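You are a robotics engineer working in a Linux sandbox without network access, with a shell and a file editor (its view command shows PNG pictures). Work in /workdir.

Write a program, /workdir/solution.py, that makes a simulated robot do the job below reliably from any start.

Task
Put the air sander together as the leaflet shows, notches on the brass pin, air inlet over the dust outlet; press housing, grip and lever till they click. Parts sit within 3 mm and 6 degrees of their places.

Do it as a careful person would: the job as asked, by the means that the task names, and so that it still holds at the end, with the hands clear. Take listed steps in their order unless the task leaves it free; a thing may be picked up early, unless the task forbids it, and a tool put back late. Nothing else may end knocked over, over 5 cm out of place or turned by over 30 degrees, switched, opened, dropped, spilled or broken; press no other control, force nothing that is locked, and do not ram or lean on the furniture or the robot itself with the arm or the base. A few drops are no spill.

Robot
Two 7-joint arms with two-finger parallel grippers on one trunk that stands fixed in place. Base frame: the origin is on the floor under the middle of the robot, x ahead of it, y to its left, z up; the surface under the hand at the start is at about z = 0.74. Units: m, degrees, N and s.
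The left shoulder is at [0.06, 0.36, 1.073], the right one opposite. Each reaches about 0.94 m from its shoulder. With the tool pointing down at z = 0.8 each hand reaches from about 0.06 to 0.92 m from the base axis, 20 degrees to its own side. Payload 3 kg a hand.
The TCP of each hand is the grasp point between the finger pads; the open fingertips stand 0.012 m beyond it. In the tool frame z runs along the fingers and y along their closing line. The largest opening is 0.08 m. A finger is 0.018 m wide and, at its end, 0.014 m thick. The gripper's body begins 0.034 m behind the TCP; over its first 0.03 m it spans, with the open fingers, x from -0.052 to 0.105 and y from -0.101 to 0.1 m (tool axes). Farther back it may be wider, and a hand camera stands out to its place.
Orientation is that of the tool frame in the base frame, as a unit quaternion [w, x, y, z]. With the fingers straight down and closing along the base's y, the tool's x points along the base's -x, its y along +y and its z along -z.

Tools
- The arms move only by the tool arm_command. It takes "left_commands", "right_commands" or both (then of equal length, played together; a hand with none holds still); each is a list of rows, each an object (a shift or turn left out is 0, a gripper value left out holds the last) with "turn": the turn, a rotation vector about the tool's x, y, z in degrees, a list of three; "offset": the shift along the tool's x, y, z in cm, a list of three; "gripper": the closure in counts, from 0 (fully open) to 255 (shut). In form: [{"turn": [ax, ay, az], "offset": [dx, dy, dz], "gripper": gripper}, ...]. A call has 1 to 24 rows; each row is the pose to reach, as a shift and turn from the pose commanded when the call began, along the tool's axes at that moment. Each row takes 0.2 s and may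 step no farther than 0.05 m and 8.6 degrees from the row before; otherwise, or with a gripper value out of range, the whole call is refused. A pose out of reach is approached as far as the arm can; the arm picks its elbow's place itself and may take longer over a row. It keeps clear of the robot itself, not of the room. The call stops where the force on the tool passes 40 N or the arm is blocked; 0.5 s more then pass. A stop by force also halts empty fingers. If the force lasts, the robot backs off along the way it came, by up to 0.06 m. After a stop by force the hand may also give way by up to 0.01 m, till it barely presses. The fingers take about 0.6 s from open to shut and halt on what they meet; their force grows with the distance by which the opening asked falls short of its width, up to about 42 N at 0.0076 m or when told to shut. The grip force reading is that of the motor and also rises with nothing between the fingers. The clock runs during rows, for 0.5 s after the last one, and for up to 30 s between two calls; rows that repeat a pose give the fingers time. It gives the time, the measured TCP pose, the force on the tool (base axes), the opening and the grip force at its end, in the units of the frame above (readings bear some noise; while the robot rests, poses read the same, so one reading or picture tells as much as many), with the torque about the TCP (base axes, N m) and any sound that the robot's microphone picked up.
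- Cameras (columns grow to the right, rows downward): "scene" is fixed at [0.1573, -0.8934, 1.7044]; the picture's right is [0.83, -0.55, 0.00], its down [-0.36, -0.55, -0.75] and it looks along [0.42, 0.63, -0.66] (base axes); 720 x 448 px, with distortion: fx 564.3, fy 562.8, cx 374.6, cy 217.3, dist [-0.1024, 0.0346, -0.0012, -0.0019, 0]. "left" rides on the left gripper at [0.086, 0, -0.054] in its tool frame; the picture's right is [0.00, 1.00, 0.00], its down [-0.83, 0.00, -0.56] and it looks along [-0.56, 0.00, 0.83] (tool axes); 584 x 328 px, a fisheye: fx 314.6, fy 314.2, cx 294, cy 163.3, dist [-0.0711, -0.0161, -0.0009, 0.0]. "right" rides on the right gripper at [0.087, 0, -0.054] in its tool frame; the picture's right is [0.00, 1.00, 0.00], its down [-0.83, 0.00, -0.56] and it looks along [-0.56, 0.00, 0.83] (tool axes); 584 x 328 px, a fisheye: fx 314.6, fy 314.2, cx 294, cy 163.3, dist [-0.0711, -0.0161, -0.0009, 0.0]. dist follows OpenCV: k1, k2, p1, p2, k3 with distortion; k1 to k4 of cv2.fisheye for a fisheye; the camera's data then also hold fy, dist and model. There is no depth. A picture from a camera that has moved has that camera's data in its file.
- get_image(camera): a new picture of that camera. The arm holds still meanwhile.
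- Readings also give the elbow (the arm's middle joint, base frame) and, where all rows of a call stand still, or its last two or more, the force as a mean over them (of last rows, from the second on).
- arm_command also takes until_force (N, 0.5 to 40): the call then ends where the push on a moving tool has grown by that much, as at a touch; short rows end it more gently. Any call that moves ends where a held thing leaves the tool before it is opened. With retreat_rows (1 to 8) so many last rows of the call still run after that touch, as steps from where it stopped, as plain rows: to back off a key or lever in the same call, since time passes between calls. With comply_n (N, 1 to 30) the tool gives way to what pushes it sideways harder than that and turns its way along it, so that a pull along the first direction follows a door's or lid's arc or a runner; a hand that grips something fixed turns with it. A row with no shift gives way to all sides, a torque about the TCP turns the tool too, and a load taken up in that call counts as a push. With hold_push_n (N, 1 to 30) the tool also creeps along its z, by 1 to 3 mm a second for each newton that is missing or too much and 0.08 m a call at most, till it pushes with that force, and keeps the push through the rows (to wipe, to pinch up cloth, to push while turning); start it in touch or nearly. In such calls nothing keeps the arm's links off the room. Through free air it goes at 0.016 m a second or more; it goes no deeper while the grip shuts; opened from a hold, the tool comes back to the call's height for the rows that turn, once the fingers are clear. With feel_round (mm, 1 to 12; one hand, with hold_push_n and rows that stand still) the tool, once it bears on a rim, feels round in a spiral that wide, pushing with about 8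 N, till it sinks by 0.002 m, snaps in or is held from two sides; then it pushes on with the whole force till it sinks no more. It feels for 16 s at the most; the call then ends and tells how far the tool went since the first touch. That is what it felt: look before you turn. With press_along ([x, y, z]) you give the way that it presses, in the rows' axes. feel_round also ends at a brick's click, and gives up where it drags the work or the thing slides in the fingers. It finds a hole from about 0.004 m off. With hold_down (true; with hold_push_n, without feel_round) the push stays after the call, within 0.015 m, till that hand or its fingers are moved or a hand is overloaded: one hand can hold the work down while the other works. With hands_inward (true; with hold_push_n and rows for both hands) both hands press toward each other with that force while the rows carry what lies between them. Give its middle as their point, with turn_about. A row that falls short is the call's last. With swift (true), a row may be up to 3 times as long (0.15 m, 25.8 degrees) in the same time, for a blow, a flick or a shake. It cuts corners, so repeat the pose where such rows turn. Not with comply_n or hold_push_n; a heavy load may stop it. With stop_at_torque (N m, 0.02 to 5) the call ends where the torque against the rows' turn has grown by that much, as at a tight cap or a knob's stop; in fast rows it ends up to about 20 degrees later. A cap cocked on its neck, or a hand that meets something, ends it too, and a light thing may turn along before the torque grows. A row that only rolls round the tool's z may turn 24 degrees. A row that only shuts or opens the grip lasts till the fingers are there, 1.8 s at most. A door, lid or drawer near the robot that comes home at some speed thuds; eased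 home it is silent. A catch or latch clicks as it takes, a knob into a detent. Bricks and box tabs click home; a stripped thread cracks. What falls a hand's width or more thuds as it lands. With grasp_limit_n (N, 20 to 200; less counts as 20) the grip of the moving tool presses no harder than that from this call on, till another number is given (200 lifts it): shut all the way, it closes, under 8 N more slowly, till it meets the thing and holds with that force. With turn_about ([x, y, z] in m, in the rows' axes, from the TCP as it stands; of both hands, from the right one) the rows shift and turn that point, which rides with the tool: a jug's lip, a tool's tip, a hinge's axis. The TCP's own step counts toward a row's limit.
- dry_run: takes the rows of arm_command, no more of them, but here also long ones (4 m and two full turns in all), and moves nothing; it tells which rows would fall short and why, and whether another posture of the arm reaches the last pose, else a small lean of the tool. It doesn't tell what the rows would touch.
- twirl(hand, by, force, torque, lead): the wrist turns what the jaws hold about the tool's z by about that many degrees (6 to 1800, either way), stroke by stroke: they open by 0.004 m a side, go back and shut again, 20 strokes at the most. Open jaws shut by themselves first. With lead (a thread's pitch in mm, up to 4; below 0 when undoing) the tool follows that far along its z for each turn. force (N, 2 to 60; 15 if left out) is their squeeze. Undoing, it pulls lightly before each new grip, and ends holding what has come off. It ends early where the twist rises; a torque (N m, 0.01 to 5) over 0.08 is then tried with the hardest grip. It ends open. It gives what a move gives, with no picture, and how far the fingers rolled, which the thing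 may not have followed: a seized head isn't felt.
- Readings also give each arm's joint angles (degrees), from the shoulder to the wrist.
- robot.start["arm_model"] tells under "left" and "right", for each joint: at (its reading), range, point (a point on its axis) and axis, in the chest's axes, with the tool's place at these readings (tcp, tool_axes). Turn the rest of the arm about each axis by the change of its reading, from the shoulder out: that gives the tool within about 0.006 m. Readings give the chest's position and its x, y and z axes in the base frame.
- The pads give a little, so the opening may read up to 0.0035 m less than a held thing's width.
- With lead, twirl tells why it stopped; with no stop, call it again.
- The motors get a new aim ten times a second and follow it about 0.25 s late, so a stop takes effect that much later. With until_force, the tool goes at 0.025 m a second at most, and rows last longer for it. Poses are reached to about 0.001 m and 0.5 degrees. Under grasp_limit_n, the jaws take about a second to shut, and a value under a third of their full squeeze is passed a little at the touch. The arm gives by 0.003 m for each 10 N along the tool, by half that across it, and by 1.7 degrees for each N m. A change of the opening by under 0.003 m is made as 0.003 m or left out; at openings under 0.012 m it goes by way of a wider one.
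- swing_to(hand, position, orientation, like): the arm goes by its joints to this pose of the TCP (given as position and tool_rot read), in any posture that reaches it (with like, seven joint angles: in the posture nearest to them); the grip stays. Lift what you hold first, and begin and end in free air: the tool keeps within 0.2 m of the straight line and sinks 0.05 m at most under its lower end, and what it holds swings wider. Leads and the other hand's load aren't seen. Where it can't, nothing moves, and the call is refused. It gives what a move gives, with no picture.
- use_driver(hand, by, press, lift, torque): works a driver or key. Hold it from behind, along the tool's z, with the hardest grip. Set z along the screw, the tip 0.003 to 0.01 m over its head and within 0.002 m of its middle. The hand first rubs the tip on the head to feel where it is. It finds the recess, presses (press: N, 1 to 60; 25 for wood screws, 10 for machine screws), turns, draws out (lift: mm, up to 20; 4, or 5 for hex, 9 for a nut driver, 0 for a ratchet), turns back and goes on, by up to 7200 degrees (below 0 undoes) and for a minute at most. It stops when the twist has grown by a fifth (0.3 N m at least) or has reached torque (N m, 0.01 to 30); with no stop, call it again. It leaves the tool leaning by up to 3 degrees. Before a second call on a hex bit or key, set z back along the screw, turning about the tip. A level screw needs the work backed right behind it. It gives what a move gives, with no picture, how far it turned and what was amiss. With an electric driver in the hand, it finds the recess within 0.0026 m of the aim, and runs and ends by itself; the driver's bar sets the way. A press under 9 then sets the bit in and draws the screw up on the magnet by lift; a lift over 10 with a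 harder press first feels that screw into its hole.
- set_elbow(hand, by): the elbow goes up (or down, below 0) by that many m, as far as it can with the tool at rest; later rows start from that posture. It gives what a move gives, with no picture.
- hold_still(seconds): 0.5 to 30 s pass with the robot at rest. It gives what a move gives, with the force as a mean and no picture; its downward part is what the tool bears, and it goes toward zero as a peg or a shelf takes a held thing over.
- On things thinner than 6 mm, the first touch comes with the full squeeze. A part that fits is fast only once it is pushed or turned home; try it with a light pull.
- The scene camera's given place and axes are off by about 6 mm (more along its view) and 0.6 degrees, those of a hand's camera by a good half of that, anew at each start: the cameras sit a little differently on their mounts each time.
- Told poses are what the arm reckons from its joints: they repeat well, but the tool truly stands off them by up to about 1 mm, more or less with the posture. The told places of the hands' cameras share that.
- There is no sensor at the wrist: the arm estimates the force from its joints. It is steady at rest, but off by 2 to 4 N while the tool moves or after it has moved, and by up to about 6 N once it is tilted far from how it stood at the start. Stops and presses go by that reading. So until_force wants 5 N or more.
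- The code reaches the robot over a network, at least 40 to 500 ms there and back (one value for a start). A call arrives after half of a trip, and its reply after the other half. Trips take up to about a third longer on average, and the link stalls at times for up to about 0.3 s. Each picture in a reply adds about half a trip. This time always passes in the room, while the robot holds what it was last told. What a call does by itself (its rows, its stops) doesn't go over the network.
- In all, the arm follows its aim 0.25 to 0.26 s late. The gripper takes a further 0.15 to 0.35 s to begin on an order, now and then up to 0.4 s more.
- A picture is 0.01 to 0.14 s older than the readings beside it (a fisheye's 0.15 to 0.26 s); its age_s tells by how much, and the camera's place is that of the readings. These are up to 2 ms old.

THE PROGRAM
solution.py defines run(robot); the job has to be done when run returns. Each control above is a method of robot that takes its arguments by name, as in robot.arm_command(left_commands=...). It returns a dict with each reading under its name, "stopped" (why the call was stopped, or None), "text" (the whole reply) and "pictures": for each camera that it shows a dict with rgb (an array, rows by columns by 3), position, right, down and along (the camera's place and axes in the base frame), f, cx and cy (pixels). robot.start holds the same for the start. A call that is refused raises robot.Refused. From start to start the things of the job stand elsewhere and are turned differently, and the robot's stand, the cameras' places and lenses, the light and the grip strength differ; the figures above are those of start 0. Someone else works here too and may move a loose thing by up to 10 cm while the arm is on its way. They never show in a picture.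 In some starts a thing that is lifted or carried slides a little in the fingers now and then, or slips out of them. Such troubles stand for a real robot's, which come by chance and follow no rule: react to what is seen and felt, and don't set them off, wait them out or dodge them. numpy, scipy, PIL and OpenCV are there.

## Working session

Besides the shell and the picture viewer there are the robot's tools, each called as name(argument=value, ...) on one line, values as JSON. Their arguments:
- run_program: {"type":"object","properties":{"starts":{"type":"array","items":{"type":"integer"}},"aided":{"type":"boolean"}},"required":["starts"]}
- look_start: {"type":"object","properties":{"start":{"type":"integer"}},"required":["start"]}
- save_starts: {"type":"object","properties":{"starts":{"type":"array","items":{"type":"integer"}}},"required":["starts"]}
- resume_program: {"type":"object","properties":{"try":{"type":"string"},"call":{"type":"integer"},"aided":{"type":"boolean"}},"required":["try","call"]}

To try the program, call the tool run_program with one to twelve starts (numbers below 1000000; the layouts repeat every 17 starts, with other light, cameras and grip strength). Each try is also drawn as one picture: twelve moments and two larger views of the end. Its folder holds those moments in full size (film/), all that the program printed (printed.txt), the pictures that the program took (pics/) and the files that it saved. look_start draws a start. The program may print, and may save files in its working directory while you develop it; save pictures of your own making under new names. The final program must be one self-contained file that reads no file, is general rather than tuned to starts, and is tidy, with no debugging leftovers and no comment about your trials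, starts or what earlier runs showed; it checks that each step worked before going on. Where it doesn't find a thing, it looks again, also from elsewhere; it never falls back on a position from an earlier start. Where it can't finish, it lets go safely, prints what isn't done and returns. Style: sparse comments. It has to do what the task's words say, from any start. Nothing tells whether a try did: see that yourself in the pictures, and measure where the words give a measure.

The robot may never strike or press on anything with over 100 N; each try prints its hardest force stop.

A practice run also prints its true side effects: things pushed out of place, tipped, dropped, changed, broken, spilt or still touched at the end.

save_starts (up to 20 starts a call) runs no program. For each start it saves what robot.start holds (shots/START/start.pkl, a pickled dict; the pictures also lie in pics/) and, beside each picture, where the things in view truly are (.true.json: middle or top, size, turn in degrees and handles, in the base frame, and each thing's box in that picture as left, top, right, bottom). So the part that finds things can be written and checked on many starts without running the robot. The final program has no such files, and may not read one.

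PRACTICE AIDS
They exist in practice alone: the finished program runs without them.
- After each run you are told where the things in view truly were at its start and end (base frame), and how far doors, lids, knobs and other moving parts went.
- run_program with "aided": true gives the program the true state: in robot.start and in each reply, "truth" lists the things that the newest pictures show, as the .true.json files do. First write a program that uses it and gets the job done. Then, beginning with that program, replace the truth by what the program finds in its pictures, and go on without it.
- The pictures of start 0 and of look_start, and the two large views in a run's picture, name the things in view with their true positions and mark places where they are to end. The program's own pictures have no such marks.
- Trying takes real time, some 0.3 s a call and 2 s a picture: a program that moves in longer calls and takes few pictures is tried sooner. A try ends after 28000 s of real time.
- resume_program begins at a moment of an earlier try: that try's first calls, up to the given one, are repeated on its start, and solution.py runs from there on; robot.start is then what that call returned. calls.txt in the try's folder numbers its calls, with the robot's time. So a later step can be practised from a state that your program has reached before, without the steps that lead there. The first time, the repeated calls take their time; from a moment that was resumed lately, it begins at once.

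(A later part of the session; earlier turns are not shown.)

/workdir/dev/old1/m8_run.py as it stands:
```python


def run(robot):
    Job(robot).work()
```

```bash
cd /workdir/dev && cat m1_geom.py m2_view.py m3_parts.py
```

```text
"""Assembles the air sander in the leaflet's order, guided by the two hand cameras."""
import itertools
import math
import re
from collections import namedtuple
from functools import partial

import cv2
import numpy as np
from scipy import ndimage
from scipy.spatial.transform import Rotation

MM = 0.001
HANDS = ('left', 'right')
UP = np.array([0.0, 0.0, 1.0])


class Trouble(Exception):
    """A step did not work as planned."""


class Missing(Trouble):
    """A part is nowhere to be seen."""


class Dropped(Trouble):
    def __init__(self, kind, place):
        super().__init__(f'the {kind} has slipped out of the fingers')
        self.kind = kind
        self.place = place


# ---------------------------------------------------------------- poses (4 x 4 matrices)

def wrap(angle, period=360.0):
    return (angle + period / 2) % period - period / 2


def frame(rotation, position=(0, 0, 0)):
    pose = np.eye(4)
    pose[:3, :3] = rotation
    pose[:3, 3] = position
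    return pose


def shift(x=0.0, y=0.0, z=0.0):
    return frame(np.eye(3), (x, y, z))


def turn(yaw=0.0, pitch=0.0, roll=0.0):
    return frame(Rotation.from_euler('ZYX', [yaw, pitch, roll], degrees=True).as_matrix())


def nudge(six):
    return frame(Rotation.from_rotvec(six[3:6]).as_matrix(), six[:3])


def inverse(pose):
    return frame(pose[:3, :3].T, -pose[:3, :3].T @ pose[:3, 3])


def carry(pose, points):
    return np.asarray(points) @ pose[:3, :3].T + pose[:3, 3]


def place_of(pose):
    return pose[:3, 3].copy()


def heading(pose):
    return math.degrees(math.atan2(pose[1, 0] - pose[0, 1], pose[0, 0] + pose[1, 1]))


def lean(pose):
    return math.degrees(math.acos(np.clip(pose[2, 2], -1, 1)))


def angle_between(a, b):
    return math.degrees(Rotation.from_matrix(a[:3, :3].T @ b[:3, :3]).magnitude())


def apart(a, b):
    return float(np.linalg.norm(a[:2, 3] - b[:2, 3]))


def unit(vectors):
    return vectors / (np.linalg.norm(vectors, axis=-1, keepdims=True) + 1e-12)


# A hand's frame is its tool frame flipped by DOWN: z points up the fingers, x away from the camera.
DOWN = frame(np.diag([-1.0, 1.0, -1.0]))


def ring(radius, z, count=48, x=0.0):
    """A level circle given in mm, as points in m."""
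    a = np.arange(count) * 2 * np.pi / count
    return np.stack([x + radius * np.cos(a), radius * np.sin(a), np.full(count, z)], 1) * MM


def lathe(*profile):
    return np.vstack([ring(radius, z) for radius, z in profile])


def block(xs, ys, zs):
    return np.array([[x, y, z] for x in xs for y in ys for z in zs]) * MM


def pipe(radius, start, end, count=24):
    start, end = np.array(start, float), np.array(end, float)
    axis = unit(end - start)
    u = unit(np.cross([0, 1, 0], axis))
    a = np.arange(count)[:, None] * 2 * np.pi / count
    rim = radius * (np.cos(a) * u + np.sin(a) * np.cross(axis, u))
    return np.vstack([start + rim, end + rim]) * MM


# ---------------------------------------------------------------- pictures

MOUNT = DOWN @ shift(0.0865, 0, -0.054) @ turn(90, 0, -34.2)
MAT = np.array([98.0, 142.0, 114.0])


def finger_solids(opening):
    """Convex pieces of both fingers in the hand's frame."""
    solids = []
    for side in (-1, 1):
        inner = opening / 2 / MM
        tip = block((-9, 9), side * (inner + np.array([0, 16])), (8, -12))
        root = block((-11, 11), side * (inner + np.array([14, 36])), (34,))
        solids += [tip, np.vstack([tip[0::2], root])]
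    return solids


class View:
    """A hand camera's picture, colour-balanced on the bench mat."""

    def __init__(self, picture, tcp, opening, mounting):
        self.lens = picture
        self.mounting = mounting
        self.opening = opening
        axes = np.stack([picture['right'], picture['down'], picture['along']], 1)
        self.hand = frame(Rotation.from_matrix(axes).as_matrix() @ MOUNT[:3, :3].T, tcp)
        image = np.asarray(picture['rgb'], np.float32)
        r, g, b = cv2.blur(image, (5, 5))[::4, ::4].reshape(-1, 3).T
        mat = (g > 1.2 * r) & (g < 2.1 * r) & (g > 1.02 * b) & (g > 45)
        if mat.sum() > 200:
            image = image * (MAT / [np.median(c[mat]) for c in (r, g, b)]).astype(np.float32)
        self.image = image
        self.clear = self.unhidden([carry(self.hand, s) for s in finger_solids(opening)])

    @property
    def camera(self):
        return self.hand @ MOUNT @ nudge(self.mounting)

    def pixels(self, rays):
        lens = self.lens
        radius = np.hypot(rays[..., 0], rays[..., 1]) + 1e-12
        angle = np.minimum(np.arctan2(radius, rays[..., 2]), 1.35)
        bent = angle * np.polyval([*lens['dist'][3::-1], 1.0], angle ** 2) / radius
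        return np.stack([lens['f'] * bent * rays[..., 0] + lens['cx'],
                         lens['fy'] * bent * rays[..., 1] + lens['cy']], -1)

    def project(self, points):
        return self.pixels(carry(inverse(self.camera), points))

    def unhidden(self, solids, within=None):
        """Mask of the pixels that none of these convex solids covers."""
        height, width = self.image.shape[:2]
        if within is None:
            rows, columns = np.mgrid[:height, :width]
            lit = np.hypot(columns - self.lens['cx'], rows - self.lens['cy']) < 0.92 * self.lens['f']
            within = np.pad(lit[3:-3, 3:-3], 3)
        covered = np.zeros((height, width), np.uint8)
        for solid in solids:
            hull = cv2.convexHull(np.round(self.project(solid)).astype(np.int32))
            cv2.fillConvexPoly(covered, hull, 1)
        return within & (cv2.dilate(covered, np.ones((5, 5), np.uint8)) == 0)


def sample(image, pixels, how=cv2.INTER_LINEAR):
    grid = pixels.reshape(-1, pixels.shape[-2], 2).astype(np.float32)
    values = cv2.remap(image, grid[..., 0], grid[..., 1], how)
    return values.reshape(pixels.shape[:-1] + image.shape[2:])


def in_mask(mask, pixels):
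    return sample(mask.astype(np.uint8), pixels, cv2.INTER_NEAREST) > 0


# ---------------------------------------------------------------- model edges
# An edge sample is a row: point, tangent, outward direction, and a cue. The cue weighs
# red, green and blue so that it drops from the inside of the edge to the outside;
# its last entry is 1 where only the hue counts.

GREY = (1.0, -2.0, 1.0, 1)
RED = (0.5, -0.3, -0.2, 1)
YELLOW = (0.5, 0.0, -0.5, 1)
TEAL = (-0.7, -0.2, 0.9, 1)
BRIGHT = (0.3, 0.4, 0.3, 0)
DARK = (-0.3, -0.4, -0.3, 0)
CREAM = (0.6, 0.2, 0.0, 0)
NOT_YELLOW = (-0.6, -0.4, 0.0, 0)
STEEL = (1.2, -0.9, 0.8, 0)
PALE = (0.0, 0.5, 0.4, 0)


def cue_value(colours, cues):
    level = 100 / (colours.mean(-1) + 25)
    return (colours * cues[..., :3]).sum(-1) * np.where(cues[..., 3] > 0, level, 1)


def edge_rows(points, tangents, outward, cue):
    return np.hstack([points, *(np.broadcast_to(a, (len(points), np.shape(a)[-1])) for a in (tangents, outward, cue))])


def circle_edge(radius, z, cue, x=0.0, inward=False, count=72):
    outward = ring(1 / MM, 0, count)
    return edge_rows(ring(radius, z, count, x), np.cross(UP, outward), -outward if inward else outward, cue)


def line_edge(start, end, outward, cue, count):
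    start, end = np.array(start) * MM, np.array(end) * MM
    points = start + (np.arange(count)[:, None] + 0.5) / count * (end - start)
    return edge_rows(points, unit(end - start), np.array(outward, float), cue)


def moved(pose, edges):
    rotation = pose[:3, :3].T
    return np.hstack([carry(pose, edges[:, :3]), edges[:, 3:6] @ rotation, edges[:, 6:9] @ rotation, edges[:, 9:]])


def placed(shape, pose):
    """A shape that lies in this pose within the frame."""
    return lambda eye: moved(pose, shape(carry(inverse(pose), eye)))


def outline(solids, eye, cue, spacing=1.5):
    """The silhouette of a union of convex solids, seen from the eye."""
    ahead = unit(np.vstack(solids).mean(0) - eye)
    across = unit(np.cross(ahead, [0.3, 0.5, 0.1]))
    axes = np.stack([across, np.cross(ahead, across)], 1)

    def flat(points):
        return (points - eye) @ axes / ((points - eye) @ ahead)[:, None]

    hulls = []
    for solid in solids:
        corners = solid[cv2.convexHull((flat(solid) * 1000).astype(np.float32), returnPoints=False)[:, 0]]
        side = unit(np.roll(flat(corners), -1, 0) - flat(corners))
        hulls.append((corners, flat(corners), np.stack([side[:, 1], -side[:, 0]], 1)))
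    rows = []
    for index, (corners, _, normals) in enumerate(hulls):
        sides = np.roll(corners, -1, 0) - corners
        counts = np.maximum(1, np.round(np.linalg.norm(sides, axis=1) / (spacing * MM))).astype(int)
        which = np.repeat(np.arange(len(corners)), counts)
        along = np.concatenate([(np.arange(n) + 0.5) / n for n in counts])
        points = corners[which] + along[:, None] * sides[which]
        keep = np.ones(len(points), bool)
        for other, (_, flat_corners, other_normals) in enumerate(hulls):
            if other != index:
                beyond = flat(points) + 0.008 * normals[which]
                keep &= ((beyond[:, None] - flat_corners) * other_normals).sum(2).max(1) > 0
        rows.append(edge_rows(points, unit(sides[which]), normals[which] @ axes.T, cue)[keep])
    return np.vstack(rows)


# ---------------------------------------------------------------- fitting a model to pictures

def lay_over(view, shape, pose, clear):
    """The model's visible edge samples with their pixels and pixel normals."""
    to_camera = inverse(view.camera) @ pose
    edges = shape(place_of(inverse(to_camera)))
    seen = moved(to_camera, edges)
    pixels = view.pixels(seen[:, :3])
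    tangents = unit(view.pixels(seen[:, :3] + 1e-4 * seen[:, 3:6]) - pixels)
    normals = np.stack([tangents[:, 1], -tangents[:, 0]], 1)
    normals *= np.sign(((view.pixels(seen[:, :3] + 1e-4 * seen[:, 6:9]) - pixels) * normals).sum(1))[:, None]
    keep = in_mask(clear, pixels) if len(pixels) else np.zeros(0, bool)
    return edges[keep], pixels[keep], normals[keep]


def trace(view, edges, pixels, normals, reach):
    """Finds each sample's edge along its normal; gives the found pixels and their weights."""
    steps = np.arange(-reach - 4, reach + 4.1, 0.5)
    line = pixels[:, None] + steps[:, None] * normals[:, None]
    tangents = normals[:, None, ::-1] * [1, -1]
    colours = sum(sample(view.image, line + k * tangents, cv2.INTER_CUBIC) for k in (-1.2, 0, 1.2)) / 3
    colours = np.maximum(colours, 0)

    def drop(values):
        return -2 * ndimage.gaussian_filter1d(values, 1.7, axis=1, order=1)

    rows = np.arange(len(pixels))
    cued = drop(cue_value(colours, edges[:, None, 9:]))
    best = 8 + (cued * (1 - 0.4 * (steps / reach) ** 2))[:, 8:-8].argmax(1)
    weights = np.clip((cued[rows, best] - 1.5) / 6, 0, 1)
    # The edge itself lies where the two sides' colours mix fastest.
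    smooth = ndimage.uniform_filter1d(colours, 3, axis=1)
    mixing = drop((colours * unit(smooth[rows, best - 5] - smooth[rows, best + 5])[:, None]).sum(2))
    for _ in range(3):
        here = mixing[rows, best]
        best = best + (mixing[rows, best + 1] > here) - (mixing[rows, best - 1] > here)
    before, peak, after = (mixing[rows, best + k] for k in (-1, 0, 1))
    offset = steps[best] + 0.25 * np.clip((before - after) / np.minimum(before - 2 * peak + after, -1e-6), -2, 2)
    return pixels + offset[:, None] * normals, weights


def solve(misses, start, sigma, weights, scale, rounds=4):
    """Robust Gauss-Newton on pixel misses, with a Gaussian pull of each parameter toward zero."""
    x = np.array(start, float)
    free = np.flatnonzero(sigma)
    pull = 1.0 / np.asarray(sigma, float)[free] ** 2
    for _ in range(rounds):
        miss = misses(x)
        slopes = np.stack([(misses(x + 1e-5 * np.eye(len(x))[k]) - miss) / 1e-5 for k in free], 1)
        weight = 0.25 * weights / (1 + (miss / scale) ** 2)
        normal = slopes.T @ (slopes * weight[:, None]) + np.diag(pull)
        x[free] -= np.linalg.solve(normal, slopes.T @ (weight * miss) + pull * x[free])
    return x


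def fit(shape, pose, views, sigma, reaches=(8, 5, 3, 2, 2), hidden=(), held=False):
    """Refines a pose (in the hand's frame if held); gives it and the share of its edges that are seen.

    sigma: how far it may be off along (mm) and about (degrees) its own axes; 0 fixes a value.
    """
    sigma = np.concatenate([np.array(sigma[:3]) * MM, np.radians(sigma[3:])])
    masks = [view.unhidden(hidden, view.clear) if len(hidden) else view.clear for view in views]
    anchors = [view.hand if held else np.eye(4) for view in views]
    x = np.zeros(6)
    for reach in reaches:
        marks = []
        for view, mask, anchor in zip(views, masks, anchors):
            edges, pixels, normals = lay_over(view, shape, anchor @ pose @ nudge(x), mask)
            if len(edges):
                marks.append((view, inverse(view.camera) @ anchor @ pose, edges[:, :3], normals,
                              *trace(view, edges, pixels, normals, reach)))
        if sum(len(mark[2]) for mark in marks) < 12:
            return pose, 0.0

        def misses(x):
            return np.concatenate([((view.pixels(carry(to_camera @ nudge(x), points)) - found) * normals).sum(1)
                                   for view, to_camera, points, normals, found, _ in marks])

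        weights = np.concatenate([mark[5] for mark in marks])
        x = solve(misses, x, sigma, weights, max(0.5, reach / 4))
    return pose @ nudge(x), float(np.mean((weights > 0.25) & (np.abs(misses(x)) < 1.2)))


def learn_edges(view, shape, held):
    """A held part's edges in the hand's frame, each set to where it shows in this view."""
    pose = view.hand @ held
    edges, pixels, normals = lay_over(view, shape, pose, view.clear)
    found, weights = trace(view, edges, pixels, normals, 2)
    off = ((found - pixels) * normals).sum(1)
    rate = ((view.project(carry(pose, edges[:, :3] + MM * edges[:, 6:9])) - pixels) * normals).sum(1)
    edges[:, :3] += (off / np.maximum(rate, 0.3) * MM)[:, None] * edges[:, 6:9]
    return moved(held, edges[(weights > 0.4) & (np.abs(off) < 2) & (rate > 0.3)])


def contrast(view, shape, pose, shifts=((0, 0, 0),), hidden=()):
    """How well the model's edges show when the pose is shifted by each of these (base axes)."""
    mask = view.unhidden(hidden, view.clear) if len(hidden) else view.clear
    edges, _, normals = lay_over(view, shape, pose, mask)
    if len(edges) < 3:
        return np.zeros(len(shifts))
    pixels = view.project(carry(pose, edges[:, :3]) + np.asarray(shifts, float)[:, None])
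    inside, outside = (cue_value(sample(view.image, pixels + k * normals), edges[:, 9:]) for k in (-1.5, 1.5))
    return np.tanh((inside - outside) / 25).mean(1)


def sweep(view, shape, pose, span, yaws=(0,), step=1.0, hidden=()):
    """The best of all poses within span mm of this one, turned by any of these yaws."""
    steps = np.arange(-span, span + step / 2, step) * MM
    shifts = np.array([[x, y, 0] for x in steps for y in steps])
    turned = [frame((turn(yaw) @ pose)[:3, :3], place_of(pose)) for yaw in yaws]
    scores = np.array([contrast(view, shape, candidate, shifts, hidden) for candidate in turned])
    which, where = np.unravel_index(scores.argmax(), scores.shape)
    return shift(*shifts[where]) @ turned[which]


# ---------------------------------------------------------------- the parts
# Sizes are in mm. A part's frame has its origin on its axis at its underside; x points
# away from the notch, along the dust outlet or air inlet, and to the lever's plug end.

HEIGHTS = {'base': 40, 'plate': 10, 'rotor': 25.5, 'cylinder': 26, 'vane': 25, 'bearing': 9, 'housing': 65,
           'grip': 18, 'lever': 22.2}
PIN_TOP = 85.5
SHAFT_TOP = 97.0
SLOT_YAWS = (0, 72, -72, 144, -144)

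OUTLET = pipe(10.3, (40, 0, 27.6), (85.9, 0, 27.6))
PIN = lathe((1.6, 42), (1.6, PIN_TOP - 3), (0.4, PIN_TOP)) - (22 * MM, 0, 0)
SHAFT = lathe((4.2, 40), (4.2, SHAFT_TOP))
NIPPLE = pipe(6, (60, 0, 39), (86, 0, 39))


def lever_slab(z, inset=0.0):
    ends = ((-62 + inset, 12.9 - inset), (7.8 - inset, 10.2 - inset))
    return np.array([[x, side * half, z] for x, half in ends for side in (-1, 1)]) * MM


SOLIDS = {
    'base': [lathe((62.5, 0), (55, 13), (45, 28), (33, 40)), OUTLET, SHAFT, PIN],
    'plate': [lathe((24, 0), (24, 10))],
    'rotor': [lathe((17, 0), (17, 25.5))],
    'cylinder': [lathe((24, 0), (24, 26))],
    'vane': [block((-4.9, 4.9), (-1.4, 1.4), (0, 25))],
    'bearing': [lathe((12, 0), (12, 9))],
    'housing': [lathe((28.5, 0), (28.5, 53)), lathe((25.7, 50), (25.7, 61), (23.2, 65)),
                block((25, 62.3), (-13.1, 13.1), (28.6, 48)), block((38.2, 60.4), (-12, 12), (45, 68)), NIPPLE],
    'grip': [lathe((29.5, 1), (29.5, 12), (28.5, 14.4), (25, 18))],
    'lever': [np.vstack([lever_slab(13.8), lever_slab(19.3), lever_slab(22.2, 2.7)]),
              block((-7.1, 7.1), (-8, 8), (0, 16))],
}


def near_side(edges, eye, slack=0.2):
    towards = eye - edges[:, :3]
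    return edges[(towards * edges[:, 6:9]).sum(1) > -slack * towards[:, 2]]


def outlet_edges(eye):
    outlet = outline([OUTLET], eye, DARK)
    return outlet[outlet[:, 0] > 68 * MM]


def pointer_edges(eye):
    return np.vstack([outlet_edges(eye), outline([PIN], eye, YELLOW, spacing=3)])


def base_edges(eye):
    skirt = np.vstack([circle_edge(62.5, 1.8, YELLOW, count=120), circle_edge(54.85, 12.3, NOT_YELLOW, count=120)])
    return np.vstack([near_side(skirt[skirt[:, 6] < 0.85], eye), outlet_edges(eye)])


def bare_base_edges(eye):
    return np.vstack([base_edges(eye), circle_edge(23.55, 40, BRIGHT)])


def notch_edges(z):
    return np.vstack([line_edge((-23.3, side * 2.4, z), (-20.2, side * 2.4, z), (0, -side, 0), STEEL, 4)
                      for side in (-1, 1)] + [line_edge((-19.7, -1.6, z), (-19.7, 1.6, z), (-1, 0, 0), STEEL, 3)])


def rim_edges(z):
    rim = circle_edge(23.9, z, GREY)
    return rim[rim[:, 6] > -0.985]


def plate_edges(eye):
    return np.vstack([rim_edges(9.3), notch_edges(10), circle_edge(11.4, 10, DARK, count=24)])


def cylinder_edges(eye):
    return np.vstack([rim_edges(25.5), notch_edges(26), circle_edge(19.6, 25.5, STEEL, x=1.9, inward=True)])


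def slot_edges(z=25.5):
    sides = np.vstack([line_edge((7.8, side * 1.75, z), (16, side * 1.75, z), (0, -side, 0), CREAM, 7)
                       for side in (-1, 1)])
    return np.vstack([moved(turn(yaw), sides) for yaw in SLOT_YAWS])


def rotor_edges(eye):
    rim = circle_edge(17, 25.5, CREAM, count=60)
    return np.vstack([rim[np.abs(wrap(np.arange(60) * 6.0, 72)) > 10], slot_edges()])


def bearing_edges(eye):
    return np.vstack([circle_edge(10.2, 9, RED, count=36), circle_edge(6.75, 9, RED, inward=True, count=24)])


def vane_edges(eye, above=19):
    """The top of a standing vane; its short edges count more, as only they fix it lengthwise."""
    edges = outline([block((-4.7, 4.7), (-1.4, 1.4), (0, 25))], eye, RED, spacing=1.0)
    if abs(eye[0]) > abs(eye[1]):
        end = math.copysign(1, eye[0])
        edges = np.vstack([edges, line_edge((4.7 * end, -1.2, 25), (4.7 * end, 1.2, 25), (end, 0, 0), CREAM, 3)])
    edges = edges[edges[:, 2] > above * MM]
    return np.repeat(edges, 1 + 2 * (np.abs(edges[:, 4]) > 0.9), axis=0)


def vane_tip_edges(eye):
    """The lower end of a vane that hangs edge-on below the fingers."""
    end = math.copysign(4.4, eye[0])
    sides = [line_edge((end, side * 1.4, 1.2), (end, side * 1.4, 9), (0, side, 0), RED, 10) for side in (-1, 1)]
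    return np.vstack([*sides, line_edge((end, -1, 0.5), (end, 1, 0.5), (0, 0, -1), RED, 8)])


def socket_edges():
    corners = [(41.8, -8.4), (56.8, -8.4), (56.8, 8.4), (41.8, 8.4)]
    inward = [(0, 1, 0), (-1, 0, 0), (0, -1, 0), (1, 0, 0)]
    return np.vstack([line_edge((*corners[k], 68), (*corners[k - 3], 68), inward[k], PALE, 10)[1:-1]
                      for k in range(4)])


def housing_edges(eye):
    edges = outline(SOLIDS['housing'], eye, TEAL)
    return np.vstack([edges[edges[:, 0] < 62.5 * MM], socket_edges()])


def grip_edges(eye):
    return outline(SOLIDS['grip'], eye, DARK)


def lever_edges(eye):
    return outline(SOLIDS['lever'], eye, RED)


def held_edges(kind, eye):
    """The edges that show while a part hangs in the fingers."""
    edges = EDGES[kind](eye)
    if kind in ('plate', 'rotor', 'cylinder', 'bearing'):
        sides = outline(SOLIDS[kind], eye, CREAM if kind == 'rotor' else DARK)
        edges = np.vstack([edges, sides[sides[:, 2] < (HEIGHTS[kind] - 2) * MM]])
    return edges


def fitted_edges(kind, lowest, eye):
    """The edges that show once a part is on the sander."""
    if kind == 'vane':
        return outline([block((-4.5, 4.5), (-1.3, 1.3), (24.8, 25))], eye, RED, spacing=0.6)
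    edges = EDGES[kind](eye)
    if lowest:
        edges[edges[:, 12] > 0, 9:] = STEEL
    return edges


def silhouette(kind, eye):
    cue = {'vane': RED, 'housing': TEAL, 'rotor': CREAM}.get(kind, DARK)
    return outline(SOLIDS[kind][:4], eye, cue, spacing=1.0 if kind == 'vane' else 2.0)


EDGES = {'base': base_edges, 'plate': plate_edges, 'rotor': rotor_edges, 'cylinder': cylinder_edges,
         'vane': vane_edges, 'bearing': bearing_edges, 'housing': housing_edges, 'grip': grip_edges,
         'lever': lever_edges}
```

```bash
cd /workdir/dev && cat m4_find.py m5_arm.py
```

```text
# ---------------------------------------------------------------- finding things on the bench

TABLE = 0.74
CELL = 2 * MM
COUNTS = {'base': 1, 'plate': 2, 'rotor': 1, 'cylinder': 1, 'vane': 5, 'bearing': 1, 'housing': 1, 'grip': 1, 'lever': 1}
RESTING = {'vane': shift(z=6.3 * MM), 'lever': shift(z=2.2 * MM) @ turn(0, -14)}


def on_side(kind, height, spin=0.0):
    return shift(z=height * MM) @ turn(0, 0, 90) @ turn(spin) @ shift(z=-HEIGHTS[kind] / 2 * MM)


# Other ways in which a part can come to lie.
FALLEN = {
    'vane': [on_side('vane', 1.4), on_side('vane', 7.7), np.eye(4)],
    'rotor': [on_side('rotor', 17)],
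    'cylinder': [on_side('cylinder', 24)],
    'housing': [on_side('housing', 28.5, -15), on_side('housing', 28.5, 195)],
}

# Colour, inner and outer radius, height, and the least share of that ring that shows the colour.
TEMPLATES = {
    'base': [('yellow', 55, 63, 7, 0.25), ('black', 36, 50, 25, 0.5), ('mat', 68, 78, 0, 0.3)],
    'plate': [('grey', 12, 22, 9, 0.7), ('mat', 31, 37, 7, 0.45)],
    'rotor': [('cream', 6, 16, 25, 0.4), ('mat', 24, 30, 25, 0.4)],
    'cylinder': [('shade', 0, 17, 25, 0.5), ('rim', 20, 24, 25, 0.2), ('mat', 31, 37, 25, 0.4)],
    'vane': [('red', 0, 4, 25, 0.25), ('blue', 9, 18, 15, 0.3)],
    'bearing': [('red', 6, 11, 9, 0.25), ('mat', 18, 25, 7, 0.55)],
    'housing': [('teal', 0, 23, 65, 0.75), ('teal', 0, 28, 50, 0.7), ('teal', 0, 27, 7, 0.6), ('mat', 36, 44, 25, 0.25)],
    'grip': [('black', 0, 28, 15, 0.75), ('mat', 36, 42, 9, 0.45)],
    'lever': [('red', 0, 11, 15, 0.7), ('mat', 42, 50, 9, 0.4)],
}
FALLEN_TEMPLATES = {
    'vane': [('red', 0, 4, 7, 0.7), ('ground', 17, 25, 7, 0.4)],
    'rotor': [('cream', 0, 10, 15, 0.5), ('ground', 26, 34, 15, 0.4)],
    'cylinder': [('dull', 0, 14, 25, 0.7), ('ground', 32, 40, 25, 0.4)],
    'housing': [('teal', 0, 24, 25, 0.8), ('ground', 45, 55, 25, 0.3)],
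}


def colour_classes(image):
    soft = cv2.GaussianBlur(image, (0, 0), 0.7) + 8
    red, blue = np.log(soft[..., 0] / soft[..., 1]), np.log(soft[..., 2] / soft[..., 1])
    light = soft.mean(2) - 8
    classes = {
        'mat': (np.abs(red + 0.37) < 0.16) & (np.abs(blue + 0.23) < 0.13) & (light > 52),
        'yellow': (blue < -0.6) & (np.abs(red - 0.2) < 0.35) & (light > 42),
        'black': (light < 45) & (red > -0.2) & (blue > -0.15),
        'shade': (light < 48) & (red < -0.2) & (blue < -0.03),
        'grey': (np.abs(red) < 0.18) & (np.abs(blue) < 0.14) & (light > 45),
        'rim': (np.abs(red) < 0.26) & (np.abs(blue) < 0.16) & (light > 28),
        'cream': (np.abs(red - 0.04) < 0.17) & (blue < -0.04) & (blue > -0.35) & (light > 130),
        'white': (np.abs(red) < 0.2) & (np.abs(blue) < 0.18) & (light > 115),
        'red': (red > 0.45) & (light > 25),
        'teal': (red < -0.66) & (np.abs(blue - 0.04) < 0.2),
        'blue': (red < -0.2) & (blue > 0.28),
    }
    return dict(classes, ground=classes['mat'] | classes['blue'], dull=classes['shade'] | classes['rim'])


class Plan:
    """A view's colours seen straight from above, on level planes."""

    def __init__(self, view, xs, ys, hidden=()):
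        self.view = view
        self.grid = np.stack(np.meshgrid(xs, ys, indexing='ij'), -1)
        self.classes = dict(colour_classes(view.image), clear=view.unhidden(hidden, view.clear))
        self.planes = {}

    def layer(self, name, z):
        if z not in self.planes:
            self.planes[z] = self.view.project(np.dstack([self.grid, np.full(self.grid.shape[:2], TABLE + z * MM)]))
        return in_mask(self.classes[name] & self.classes['clear'], self.planes[z])

    def share(self, name, inner, outer, z):
        steps = np.arange(-(outer // 2), outer // 2 + 1) * CELL / MM
        radius = np.hypot(steps[:, None], steps)
        kernel = ((radius >= inner) & (radius <= outer)).astype(np.float32)
        hits, seen = (cv2.filter2D(self.layer(n, z).astype(np.float32), -1, kernel / kernel.sum(),
                                   borderType=cv2.BORDER_CONSTANT) for n in (name, 'clear'))
        return hits / np.maximum(seen, 0.7)

    def peaks(self, template):
        shares = [self.share(*row[:4]) for row in template]
        score = np.mean(shares, 0) * np.all([s >= row[4] for s, row in zip(shares, template)], 0)
        found = []
        while score.max() > 0 and len(found) < 8:
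            at = np.unravel_index(score.argmax(), score.shape)
            found.append(self.grid[at])
            score[np.linalg.norm(self.grid - self.grid[at], axis=2) < 28 * MM] = 0
        return found

    def blob(self, name, z, near):
        """Middle and heading of the patch of this colour that is nearest to a point."""
        labels, _ = ndimage.label(ndimage.binary_closing(self.layer(name, z), iterations=2))
        distance = np.where(labels > 0, np.linalg.norm(self.grid - near, axis=2), np.inf)
        points = self.grid[labels == labels.flat[distance.argmin()]]
        middle, (length, width), yaw = cv2.minAreaRect((points / MM).astype(np.float32))
        return np.array(middle) * MM, yaw + 90 * (width > length)


def on_table(kind, xy, yaw=0.0):
    return shift(*xy, TABLE) @ turn(yaw) @ RESTING.get(kind, np.eye(4))


def has_fallen(pose):
    return lean(pose) > 45


def plan_of(view, hidden=()):
    eye = place_of(view.camera)
    middle = eye[:2] + 0.6 * (eye[2] - TABLE) * view.hand[:2, 0]
    span = np.arange(-1, 1, CELL / (0.1 + eye[2] - TABLE)) * (0.1 + eye[2] - TABLE)
    return Plan(view, middle[0] + span, middle[1] + span, hidden)


def find_notch(view, pose, top, hidden=()):
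    """Turns a plate's or the cylinder's pose to its notch; also tells how plainly the notch shows."""
    pixels = view.project(carry(pose, np.stack([ring(radius, top, 180) for radius in (21, 22, 23)])))
    seen = in_mask(view.unhidden(hidden, view.clear), pixels).all(0)
    steel = np.log(np.maximum(sample(view.image, pixels) @ STEEL[:3], 0).mean(0) + 15)
    inside = ndimage.uniform_filter1d(steel, 5, mode='wrap')
    dip = np.minimum(np.roll(inside, 7), np.roll(inside, -7)) - inside
    dip[~ndimage.minimum_filter1d(seen, 15, mode='wrap')] = 0
    best = dip.argmax()
    rival = dip[np.abs(wrap(2.0 * (np.arange(180) - best))) > 20].max()
    return pose @ turn(2 * best + 180), float(dip[best] - max(rival, 0))


def settle(kind, pose, view, span=4.0, any_yaw=False, hidden=()):
    """Fits a part that may have slid and turned on what it rests on; gives its pose and the share of its edges seen."""
    spot = shift(*place_of(pose))
    rest = inverse(spot) @ pose
    shape = placed(partial(silhouette, kind) if has_fallen(pose) else EDGES[kind], rest)
    yaws = {'base': range(0, 360, 8), 'housing': range(0, 360, 8), 'rotor': range(0, 72, 6)}.get(kind, (0,))
    spot = sweep(view, shape, spot, span, yaws if any_yaw else (0,), 0.75 if kind == 'vane' else max(1.0, span / 4), hidden)
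    sigma = (4, 4, 0, 0, 0, {'vane': 2, 'grip': 0, 'bearing': 0}.get(kind, 6))
    spot, share = fit(shape, spot, [view], sigma, (4, 3, 2), hidden)
    if any_yaw and kind in ('plate', 'cylinder'):
        pose, _ = find_notch(view, spot @ rest, HEIGHTS[kind], hidden)
        spot, share = fit(shape, pose @ inverse(rest), [view], sigma, (3, 2), hidden)
    return spot @ rest, share


def vane_foot(pose, view):
    """An upright pose at the foot of a vane whose top is known; it may lean in its pocket."""
    top = shift(z=25 * MM)
    leaning = max((pose @ top @ turn(0, 0, roll) @ inverse(top) for roll in range(-12, 13, 2)),
                  key=lambda guess: contrast(view, partial(vane_edges, above=9), guess)[0])
    return frame(pose[:3, :3], place_of(leaning))


def detect(view, kinds=tuple(COUNTS), hidden=()):
    """All parts in a view that rest the right way up, as (kind, pose, trust)."""
    plan, found = plan_of(view, hidden), []
    for kind in kinds:
        for xy in plan.peaks(TEMPLATES[kind]):
            guesses = [on_table(kind, xy)]
            if kind == 'vane':
                guesses = [on_table(kind, xy, plan.blob('blue', 7, xy)[1])]
            elif kind == 'lever':
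                xy, yaw = plan.blob('red', 9, xy)
                guesses = [on_table(kind, xy, yaw + flip) @ shift(29 * MM, 0, -7 * MM) for flip in (0, 180)]
                guesses = [on_table(kind, guess[:2, 3], heading(guess)) for guess in guesses]
            fits = [settle(kind, guess, view, 8 if kind in ('lever', 'vane') else 4, True, hidden) for guess in guesses]
            pose, share = max(fits, key=lambda entry: entry[1] + contrast(view, EDGES[kind], entry[0])[0])
            if share > 0.55:
                distance = np.linalg.norm(place_of(pose) - place_of(view.camera))
                found.append((kind, pose, share * min(1.0, 0.3 / distance) ** 2))
    return found


def fit_fallen(kind, place, rest, views):
    """The best fit of a part that lies like this where the first view shows the place, and its share of edges."""
    shape, eye = placed(partial(silhouette, kind), rest), place_of(views[0].camera)
    middle = TABLE + carry(rest, UP * HEIGHTS[kind] / 2 * MM)[2]
    xy = (eye + (place - eye) * (middle - eye[2]) / (place[2] - eye[2]))[:2]
    span, step = {'vane': (9, 1.0), 'housing': (24, 2.0)}.get(kind, (12, 1.5))
    spot = sweep(views[0], shape, shift(*xy, TABLE), span, range(0, 360 if kind == 'housing' else 180, 10), step)
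    spot, share = fit(shape, spot, views[:1], (4, 4, 0, 0, 0, 8), (6, 4, 2))
    if len(views) > 1:
        tilt = 4 * has_fallen(rest)
        spot, share = fit(shape, spot, views, (3, 3, tilt / 4, tilt, tilt, 20), (6, 4, 3, 2))
    return spot @ rest, share


def lies_flat(pose, view):
    """Whether what was taken for a standing vane shows the outline of a lying one."""
    flat, _ = fit_fallen('vane', carry(pose, UP * 18 * MM), FALLEN['vane'][1], [view])
    return contrast(view, partial(silhouette, 'vane'), flat)[0] > 0.85


def merge(sightings):
    """One entry for each thing that was seen, the most trusted first."""
    things = []
    for kind, pose, trust in sorted(sightings, key=lambda entry: -entry[2]):
        same = [thing for thing in things if thing[0] == kind and apart(thing[1], pose) < 22 * MM]
        if same:
            same[0][2] += trust
        else:
            things.append([kind, pose, trust])
    kept = []
    for kind, pose, trust in sorted(things, key=lambda entry: -entry[2]):
        if all(apart(pose, other) > 22 * MM for _, other, _ in kept):
            kept.append((kind, pose, trust))
    return kept


def solids_of(kind, pose):
    return [carry(pose, solid) for solid in SOLIDS[kind]]


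def furniture(views, hidden):
    """Points on top of whatever else stands on the bench, and spots of open mat."""
    step = 4 * MM
    plans = [Plan(view, np.arange(0.2, 1.2, step), np.arange(-0.7, 0.7, step), hidden) for view in views]
    mat, blue, white, seen = (np.any([plan.layer(name, 0) for plan in plans], 0)
                              for name in ('mat', 'blue', 'white', 'clear'))
    taken = ndimage.binary_opening(seen & ~mat & (np.cumsum(mat, 0) > 5), iterations=2)
    stand = taken & ndimage.binary_closing(blue, iterations=3)
    labels, _ = ndimage.label(ndimage.binary_opening(taken & ~stand, iterations=2))
    tall = (labels > 0) & (np.bincount(labels.ravel())[labels] * step ** 2 > 0.006)
    rows = np.arange(len(tall))[:, None]
    front = np.maximum.accumulate(np.where(tall, 0, rows), 0)
    columns = np.arange(tall.shape[1])
    # The leaflet leans back from its white lower edge; other tall things count as upright.
    paper = ndimage.maximum_filter(white, (5, 9))[np.minimum(front + 2, len(tall) - 1), columns]
    height = np.where(tall, np.where(paper, np.clip(1.9 * step * (rows - front - 1.5), 0.004, 0.27), 0.2), 0.016)
    keep = taken & (columns % 2 == 0) & ((rows - front < 40) & ((rows - front < 20) | (rows % 2 == 0)))
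    open_mat = ndimage.binary_erosion(ndimage.binary_fill_holes(mat) & ~taken, np.ones((3, 3)), iterations=15)
    return np.dstack([plans[0].grid, TABLE + height])[keep], plans[0].grid[::6, ::6][open_mat[::6, ::6]]


def calibrate_camera(views, poses, base):
    """Sets the mounting that these views share so that they all show one base; gives it and the worst view's share."""
    mounting = views[0].mounting
    sigma = [4 * MM] * 3 + [math.radians(0.5)] * 3 + [10 * MM, 10 * MM, 4 * MM, 0, 0, 0.1]
    x = np.concatenate([mounting, np.zeros(6)])
    for scales in ((20, 3, 0.5), (0.5,), (0.5,)):
        marks = []
        for view, pose in zip(views, poses):
            edges, pixels, normals = lay_over(view, bare_base_edges, pose, view.clear)
            marks.append((view, edges[:, :3], normals, *trace(view, edges, pixels, normals, 3)))

        def misses(x, join=np.concatenate):
            mounting[:] = x[:6]
            return join([((view.project(carry(base @ nudge(x[6:]), points)) - found) * normals).sum(1)
                         for view, points, normals, found, _ in marks])

        for scale in scales:
            x = solve(misses, x, sigma, np.concatenate([mark[4] for mark in marks]), scale)
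        share = min(np.mean(np.abs(miss) < 1.5) for miss in misses(x, list))
        poses = [base @ nudge(x[6:])] * len(views)
    return poses[0], float(share)

# ---------------------------------------------------------------- the arms

SHOULDERS = {'left': np.array([0.06, 0.36, 1.073]), 'right': np.array([0.06, -0.36, 1.073])}
RESTS = {'left': shift(0.35, 0.5, 1.05), 'right': shift(0.35, -0.5, 1.05)}
LONGEST_REACH = 0.712
WIDEST_TWIST = 150.0


def wrist_from_shoulder(side, pose):
    return place_of(pose) + 0.207 * pose[:3, 2] - SHOULDERS[side]


def stretch(side, pose):
    wrist = wrist_from_shoulder(side, pose)
    along = wrist @ pose[:3, 2]
    return math.hypot(along, np.linalg.norm(wrist - along * pose[:3, 2]) - 0.088)


def easy_yaw(side, pose):
    """The heading at which the last joint is in the middle of its range."""
    wrist = wrist_from_shoulder(side, pose)
    return math.degrees(math.atan2(wrist[1], wrist[0])) + (45 if side == 'right' else -45)


def twist(side, pose):
    return wrap(heading(pose) - easy_yaw(side, pose))


def reaches(side, pose):
    return stretch(side, pose) <= LONGEST_REACH and abs(twist(side, pose)) <= WIDEST_TWIST


def elbow_up(side, pose):
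    """Joint angles near this pose with the elbow above the line from shoulder to wrist."""
    upper, fore = 0.3266, 0.3928
    wrist = wrist_from_shoulder(side, pose)
    azimuth = math.atan2(wrist[1], wrist[0])
    outward = -math.asin(pose[:2, 2] @ unit(wrist[:2]))
    out = math.hypot(*wrist[:2]) - 0.088 * math.cos(outward)
    up = wrist[2] - 0.088 * math.sin(outward)
    bend = math.acos(np.clip((out ** 2 + up ** 2 - upper ** 2 - fore ** 2) / (2 * upper * fore), -1, 1))
    rise = math.atan2(out, up) - math.atan2(fore * math.sin(bend), upper + fore * math.cos(bend))
    shoulder, elbow = math.degrees(rise) - 14.6, math.degrees(bend) + 26.8
    mirror = 1 if side == 'right' else -1
    return [mirror * math.degrees(azimuth), shoulder, 0.0, elbow, 0.0,
            180 - shoulder - elbow - math.degrees(outward), float(-mirror * twist(side, pose) - 45)]


def raised(pose, mm):
    return shift(z=mm * MM) @ pose


class Arm:
    def __init__(self, robot, side):
        self.robot = robot
        self.side = side
        self.mounting = np.zeros(6)
        self.height_error = 0.0
        self.read(robot.start)
        self.aim = self.pose
        self.clicked = False
        self.load = None
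        self.snags = []

    @property
    def parked(self):
        return apart(self.aim, RESTS[self.side]) < 10 * MM

    def strain(self, pose):
        """A cost that is zero for easy poses and infinite out of reach; poses that gave trouble cost more."""
        if not reaches(self.side, pose) or pose[1, 3] * (1 if self.side == 'right' else -1) > 0.22:
            return math.inf
        snags = sum(apart(pose, snag) < 20 * MM and angle_between(pose, snag) < 12 for snag in self.snags)
        return (twist(self.side, pose) / 100) ** 4 + (max(0, stretch(self.side, pose) - 0.62) / 0.06) ** 2 + 3 * snags

    def read(self, reply):
        w, x, y, z = reply[self.side + '_tool_rot']
        position = np.array(reply[self.side + '_position']) - self.height_error * UP
        self.pose = frame(Rotation.from_quat([x, y, z, w]).as_matrix(), position) @ DOWN
        self.opening = reply[self.side + '_opening']

    def took(self, reply, target):
        """Takes in the reply to a move; tells whether it ran to its end."""
        self.read(reply)
        self.aim = self.pose if reply['stopped'] else target
        self.clicked |= bool(re.search(r'heard:.*(snap|click)', reply['text']))
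        if self.load and ('left the tool' in str(reply['stopped']) or self.opening / MM < 0.9 * self.load.width - 0.8):
            kind, self.load = self.load.kind, None
            raise Dropped(kind, place_of(self.pose))
        return not reply['stopped']

    def set_height_error(self, error):
        self.height_error += error
        self.pose, self.aim = raised(self.pose, -error / MM), raised(self.aim, -error / MM)

    def send(self, poses, opening=None, **options):
        """Runs one call through these hand poses."""
        rows = []
        for pose in poses:
            step = DOWN @ inverse(self.aim) @ pose @ DOWN
            rows.append({'offset': (100 * place_of(step)).tolist(),
                         'turn': Rotation.from_matrix(step[:3, :3]).as_rotvec(degrees=True).tolist()})
            if opening is not None:
                rows[-1]['gripper'] = int(round(255 * (1 - np.clip(opening / 80, 0, 1))))
        return self.took(self.robot.arm_command(**{self.side + '_commands': rows}, **options), poses[-1])

    def line(self, target, step):
        """Poses from the present aim to the target; the wrist turns the way its range allows."""
        ends = (self.aim, target)
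        yaws = [easy_yaw(self.side, pose) + twist(self.side, pose) for pose in ends]
        tilts = [Rotation.from_matrix((pose @ turn(-yaw))[:3, :3]).as_rotvec() for pose, yaw in zip(ends, yaws)]
        way = place_of(target) - place_of(self.aim)
        swing = abs(yaws[1] - yaws[0]) + math.degrees(np.linalg.norm(tilts[1] - tilts[0]))
        count = max(1, math.ceil(np.linalg.norm(way) / (step * MM) - 1e-6), math.ceil(swing / 8))
        return [nudge([*(place_of(self.aim) + u * way), *(tilts[0] + u * (tilts[1] - tilts[0]))])
                @ turn(yaws[0] + u * (yaws[1] - yaws[0])) for u in np.arange(1, count + 1) / count]

    def glide(self, target, step=40.0, opening=None, **options):
        poses = self.line(target, step) + [target]
        return all(self.send(poses[k:k + 24], opening, **options) for k in range(0, len(poses), 24))

    def move(self, target, step=40.0, opening=None):
        """A move through free air, in rows of at most step mm."""
        for _ in range(2):
            if not self.glide(target, step, opening):
                raise Trouble(f'the {self.side} arm was stopped on its way')
            if np.linalg.norm(place_of(self.pose) - place_of(target)) < 1.5 * MM and angle_between(self.pose, target) < 1:
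                return
            self.aim = self.pose
        if np.linalg.norm(place_of(self.pose) - place_of(target)) > 4 * MM or angle_between(self.pose, target) > 3:
            raise Trouble(f'the {self.side} arm fell short')

    def swing(self, target):
        """Goes to the target in short joint moves, which keep the elbow up."""
        poses = self.line(target, 10)
        hops = math.ceil(np.linalg.norm(place_of(target) - place_of(self.aim)) / 0.16 + 1e-6)
        for hop in range(1, hops + 1):
            pose = poses[max(0, round(hop * len(poses) / hops) - 1)]
            x, y, z, w = Rotation.from_matrix((pose @ DOWN)[:3, :3]).as_quat().tolist()
            try:
                reply = self.robot.swing_to(hand=self.side, position=(place_of(pose) + self.height_error * UP).tolist(),
                                            orientation=[w, x, y, z], like=elbow_up(self.side, pose))
            except self.robot.Refused:
                self.move(pose, 25)
                continue
            if not self.took(reply, pose):
                raise Trouble(f'the {self.side} arm was stopped on its way')

    def home_in(self, target, tolerance=(0.25, 0.25), tries=8):
        """Comes down onto the target until the joints' friction leaves the hand close enough to it."""
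        offset = np.zeros(3)
        for attempt in range(tries):
            aim = shift(*offset) @ target
            steps = ((1.5, 6), (0, 6), (0, 4), (0, 2), (0, 0), (0, 0))
            if not self.send([aim @ shift(side * MM, side * MM, up * MM) for side, up in steps]):
                raise Trouble(f'the {self.side} arm was stopped on its way')
            miss = place_of(self.pose) - place_of(target)
            slack = 1 + max(0, attempt - 2) * 0.25
            if np.all(np.abs(miss @ target[:3, :2]) < slack * np.array(tolerance) * MM):
                break
            offset -= np.clip(miss, -3 * MM, 3 * MM) * (0.9 if attempt == 0 else 0.5)

    def lower(self, target, step=1.5, force=7.0, axis=UP):
        """Goes down along the axis to the target's depth, or till it touches; gives the mm left."""
        self.glide(shift(*axis * (axis @ place_of(target - self.aim))) @ self.aim, step, until_force=force)
        return float(axis @ place_of(self.pose - target)) / MM

    def set_opening(self, mm):
        self.send([self.aim] * 2, mm)

    def look(self):
        picture = self.robot.get_image(camera=self.side)['pictures'][self.side]
        return View(picture, place_of(self.pose), self.opening, self.mounting)
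```

```bash
cd /workdir/dev && cat m6_plan.py m8_run.py
```

```text
# ---------------------------------------------------------------- choosing grips

CRUISE = TABLE + 0.2

# Height of the TCP on the part, and the opening that is read while it is held (mm).
Hold = namedtuple('Hold', 'height width')
HOLDS = {
    'plate': Hold(15.5, 46.8), 'rotor': Hold(24, 32.9), 'cylinder': Hold(24, 47.4), 'vane': Hold(29.5, 2.1),
    'bearing': Hold(14.5, 22.4), 'housing': Hold(48, 57.2), 'grip': Hold(15, 54.5), 'lever': Hold(24.5, 20.5),
}

# A part's seat in the base's frame, and how far above it (mm) the part first engages, is let go,
# and may still stand once it is on.
Step = namedtuple('Step', 'name kind seat entry release proud')
STEPS = [
    Step('lower end plate', 'plate', shift(z=40 * MM), 57, 10.5, 2.5),
    Step('rotor', 'rotor', shift(z=50 * MM), 47, -1, 2.5),
    Step('cylinder', 'cylinder', shift(-0.2 * MM, 0, 50 * MM), 35.5, -1, 2.5),
    *(Step(f'vane {k + 1}', 'vane', turn(yaw) @ shift(radius * MM, 0, 50 * MM), 25.5, release, 19)
      for k, (yaw, radius, release) in enumerate(zip(SLOT_YAWS, (13, 13, 13, 12.5, 12.5), (11, 11, 11, 19, 19)))),
    Step('upper end plate', 'plate', shift(z=76 * MM), 21, -1, 2.5),
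    Step('bearing', 'bearing', shift(z=86 * MM), 11, -1, 9.5),
    Step('housing', 'housing', shift(z=40 * MM), 46, 3, 7),
    Step('palm grip', 'grip', shift(z=93 * MM), 12, -1, 9),
    Step('lever', 'lever', shift(49.3 * MM, 0, 100.5 * MM), 7.5, -1, 4.5),
]
PRESSED = ('bearing', 'housing', 'grip', 'lever')
CARRIERS = {'vane': 'rotor', 'grip': 'housing', 'lever': 'housing'}

# pick: the hand in the frame of the lying part; held: the part in the hand's frame;
# width: the opening when held (mm); twirl: the part's turn on its seat.
Grip = namedtuple('Grip', 'cost pick held width twirl')


def plain_grip(cost, hand, width, twirl=0):
    return Grip(cost, hand, inverse(hand), width, twirl)


def wide_opening(width):
    return min(80.0, width + (26 if width < 5 or width > 50 else 21))


def clearance(pose, opening, points):
    """The gap in mm between these points and the hand with all that is above it."""
    x, y, z = carry(inverse(pose), points).T / MM
    near = (np.abs(x) < 200) & (np.abs(y) < 200)
    if not near.any():
        return 60.0
    x, y, z = x[near], np.abs(y[near]), z[near]
    boxes = ((-10, 10, opening / 2 + 16, -12), (-12, 12, opening / 2 + 34, 12), (-105, 52, 101, 34), (-120, 65, 105, 64))
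    gaps = np.array([[np.maximum(back - x, x - front), y - side, bottom - z] for back, front, side, bottom in boxes])
    return float(min(60, (np.linalg.norm(np.maximum(gaps, 0), axis=1) + np.minimum(gaps.max(1), 0)).min()))


def lowest_corner(pose):
    return carry(pose, block((-105, 52), (-101, 101), (34,)))[:, 2].min()


def crowding(gap):
    return math.inf if gap < 2 else (max(0, 22 - gap) / 8) ** 2


def grips_to_fit(step):
    """Ways to take a part so that it can go straight to its seat."""
    kind, (height, width) = step.kind, HOLDS[step.kind]
    up = shift(z=height * MM)
    if kind == 'vane':
        # The fingers sit outward of the vane's middle to clear the shaft. A leaning hand tips the vane in its pocket.
        pivot = shift(z=4.5 * MM)
        for flip, tip, twirl in itertools.product((0, 180), (0, 4, -4, 8, -8, 11, -11, 14, -14), (0, 180)):
            hand = shift(3 * MM if twirl == 0 else -3 * MM) @ up
            pick = turn(flip) @ pivot @ turn(0, 0, tip) @ inverse(pivot) @ hand
            yield Grip((tip / 6) ** 2 + (twirl == 0), pick, inverse(hand), width, twirl)
        return
    if kind == 'lever':
        hands = [(2 * (yaw == 0), shift(-4 * MM) @ up @ turn(yaw)) for yaw in (0, 180)]
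    else:
        widest = {'plate': 60, 'cylinder': 60, 'housing': 40}.get(kind, 90)
        hands = [((abs(wrap(yaw, 180)) / 40) ** 2 * (widest < 90), up @ turn(yaw))
                 for yaw in range(0, 360, 10) if abs(wrap(yaw, 180)) <= widest]
    twirls = {'rotor': SLOT_YAWS, 'bearing': range(0, 360, 45), 'grip': range(0, 360, 45)}.get(kind, (0,))
    for (cost, hand), twirl in itertools.product(hands, twirls):
        if kind != 'rotor' or abs(wrap(twirl + heading(hand), 180)) < 45:
            yield plain_grip(cost, hand, width, twirl)


def grips_to_shift(kind, pose):
    """Ways to take a part only to put it down elsewhere; the hand may lean."""
    height, width = HOLDS[kind]
    if kind == 'vane':
        if has_fallen(pose):
            yield from edge_pinches(pose, (0, 180))
        return
    if has_fallen(pose):
        return
    yaws = {'lever': (0, 180), 'housing': (0, 20, -20, 40, -40, 180, 160, -160, 140, -140)}.get(kind, range(0, 360, 10))
    for yaw, pitch, back in itertools.product(yaws, (0, 10, -10, 20, -20, 30, -30), (4, 24) if kind == 'lever' else (0,)):
        low = max(height, 2.5 + 12 * math.cos(math.radians(pitch)) + 9 * abs(math.sin(math.radians(pitch))))
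        yield plain_grip(abs(pitch) / 5, shift(-back * MM, 0, low * MM) @ turn(yaw, pitch), width)
    if kind == 'lever':
        for yaw in (90, -90):
            yield plain_grip(4, inverse(RESTING[kind]) @ shift(-29 * MM, 0, 13.5 * MM) @ turn(yaw), 70)


def edge_pinches(pose, facings):
    """Grips on the narrow edges of a flat vane at either end; with facing 0 it points away from the camera."""
    face_up = turn(0 if pose[2, 1] > 0 else 180)
    hand = frame([[0, 1, 0], [0, 0, 1], [1, 0, 0]], (0, 10.6 * MM, 0))
    for end, facing in itertools.product((np.eye(4), shift(z=25 * MM) @ turn(0, 180)), facings):
        yield Grip(0, face_up @ end @ hand @ turn(facing), inverse(hand @ turn(facing)), 9.0, 0)


def grips_to_right(kind, pose):
    """Ways to take a part that lies on its side so that it can be set upright."""
    if kind == 'vane':
        yield from edge_pinches(pose, (0,))
        return
    for sign in (1,) if kind == 'housing' else (1, -1):
        point = carry(pose, UP * (12 if sign > 0 else HEIGHTS[kind] - 12) * MM)
        yaw = math.degrees(math.atan2(-sign * pose[1, 2], -sign * pose[0, 2]))
        pick = inverse(pose) @ shift(*point) @ turn(yaw, -20) @ shift(z=8 * MM)
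        other_end = np.eye(4) if sign > 0 else shift(z=HEIGHTS[kind] * MM) @ turn(0, 0, 180)
        yield Grip(0, pick, inverse(pick) @ other_end, HOLDS[kind].width, 0)


def setting_down(kind, held):
    """A held part's pose as it is set down: upright, or as near to that as the hand can lean."""
    if not has_fallen(held):
        return np.eye(4) if kind == 'vane' else RESTING.get(kind, np.eye(4))
    tilted = frame((turn(0, 0 if kind == 'vane' else 45) @ held)[:3, :3])
    return shift(z=-min(solid[:, 2].min() for solid in solids_of(kind, tilted))) @ tilted


def run(robot):
    job = Job(robot)
    try:
        job.work()
    except (Trouble, robot.Refused) as trouble:
        print(trouble)
    job.withdraw()
    undone = [step.name for step in STEPS[len(job.stack):]]
    print('not fitted: ' + ', '.join(undone) if undone else 'the sander is assembled')
```

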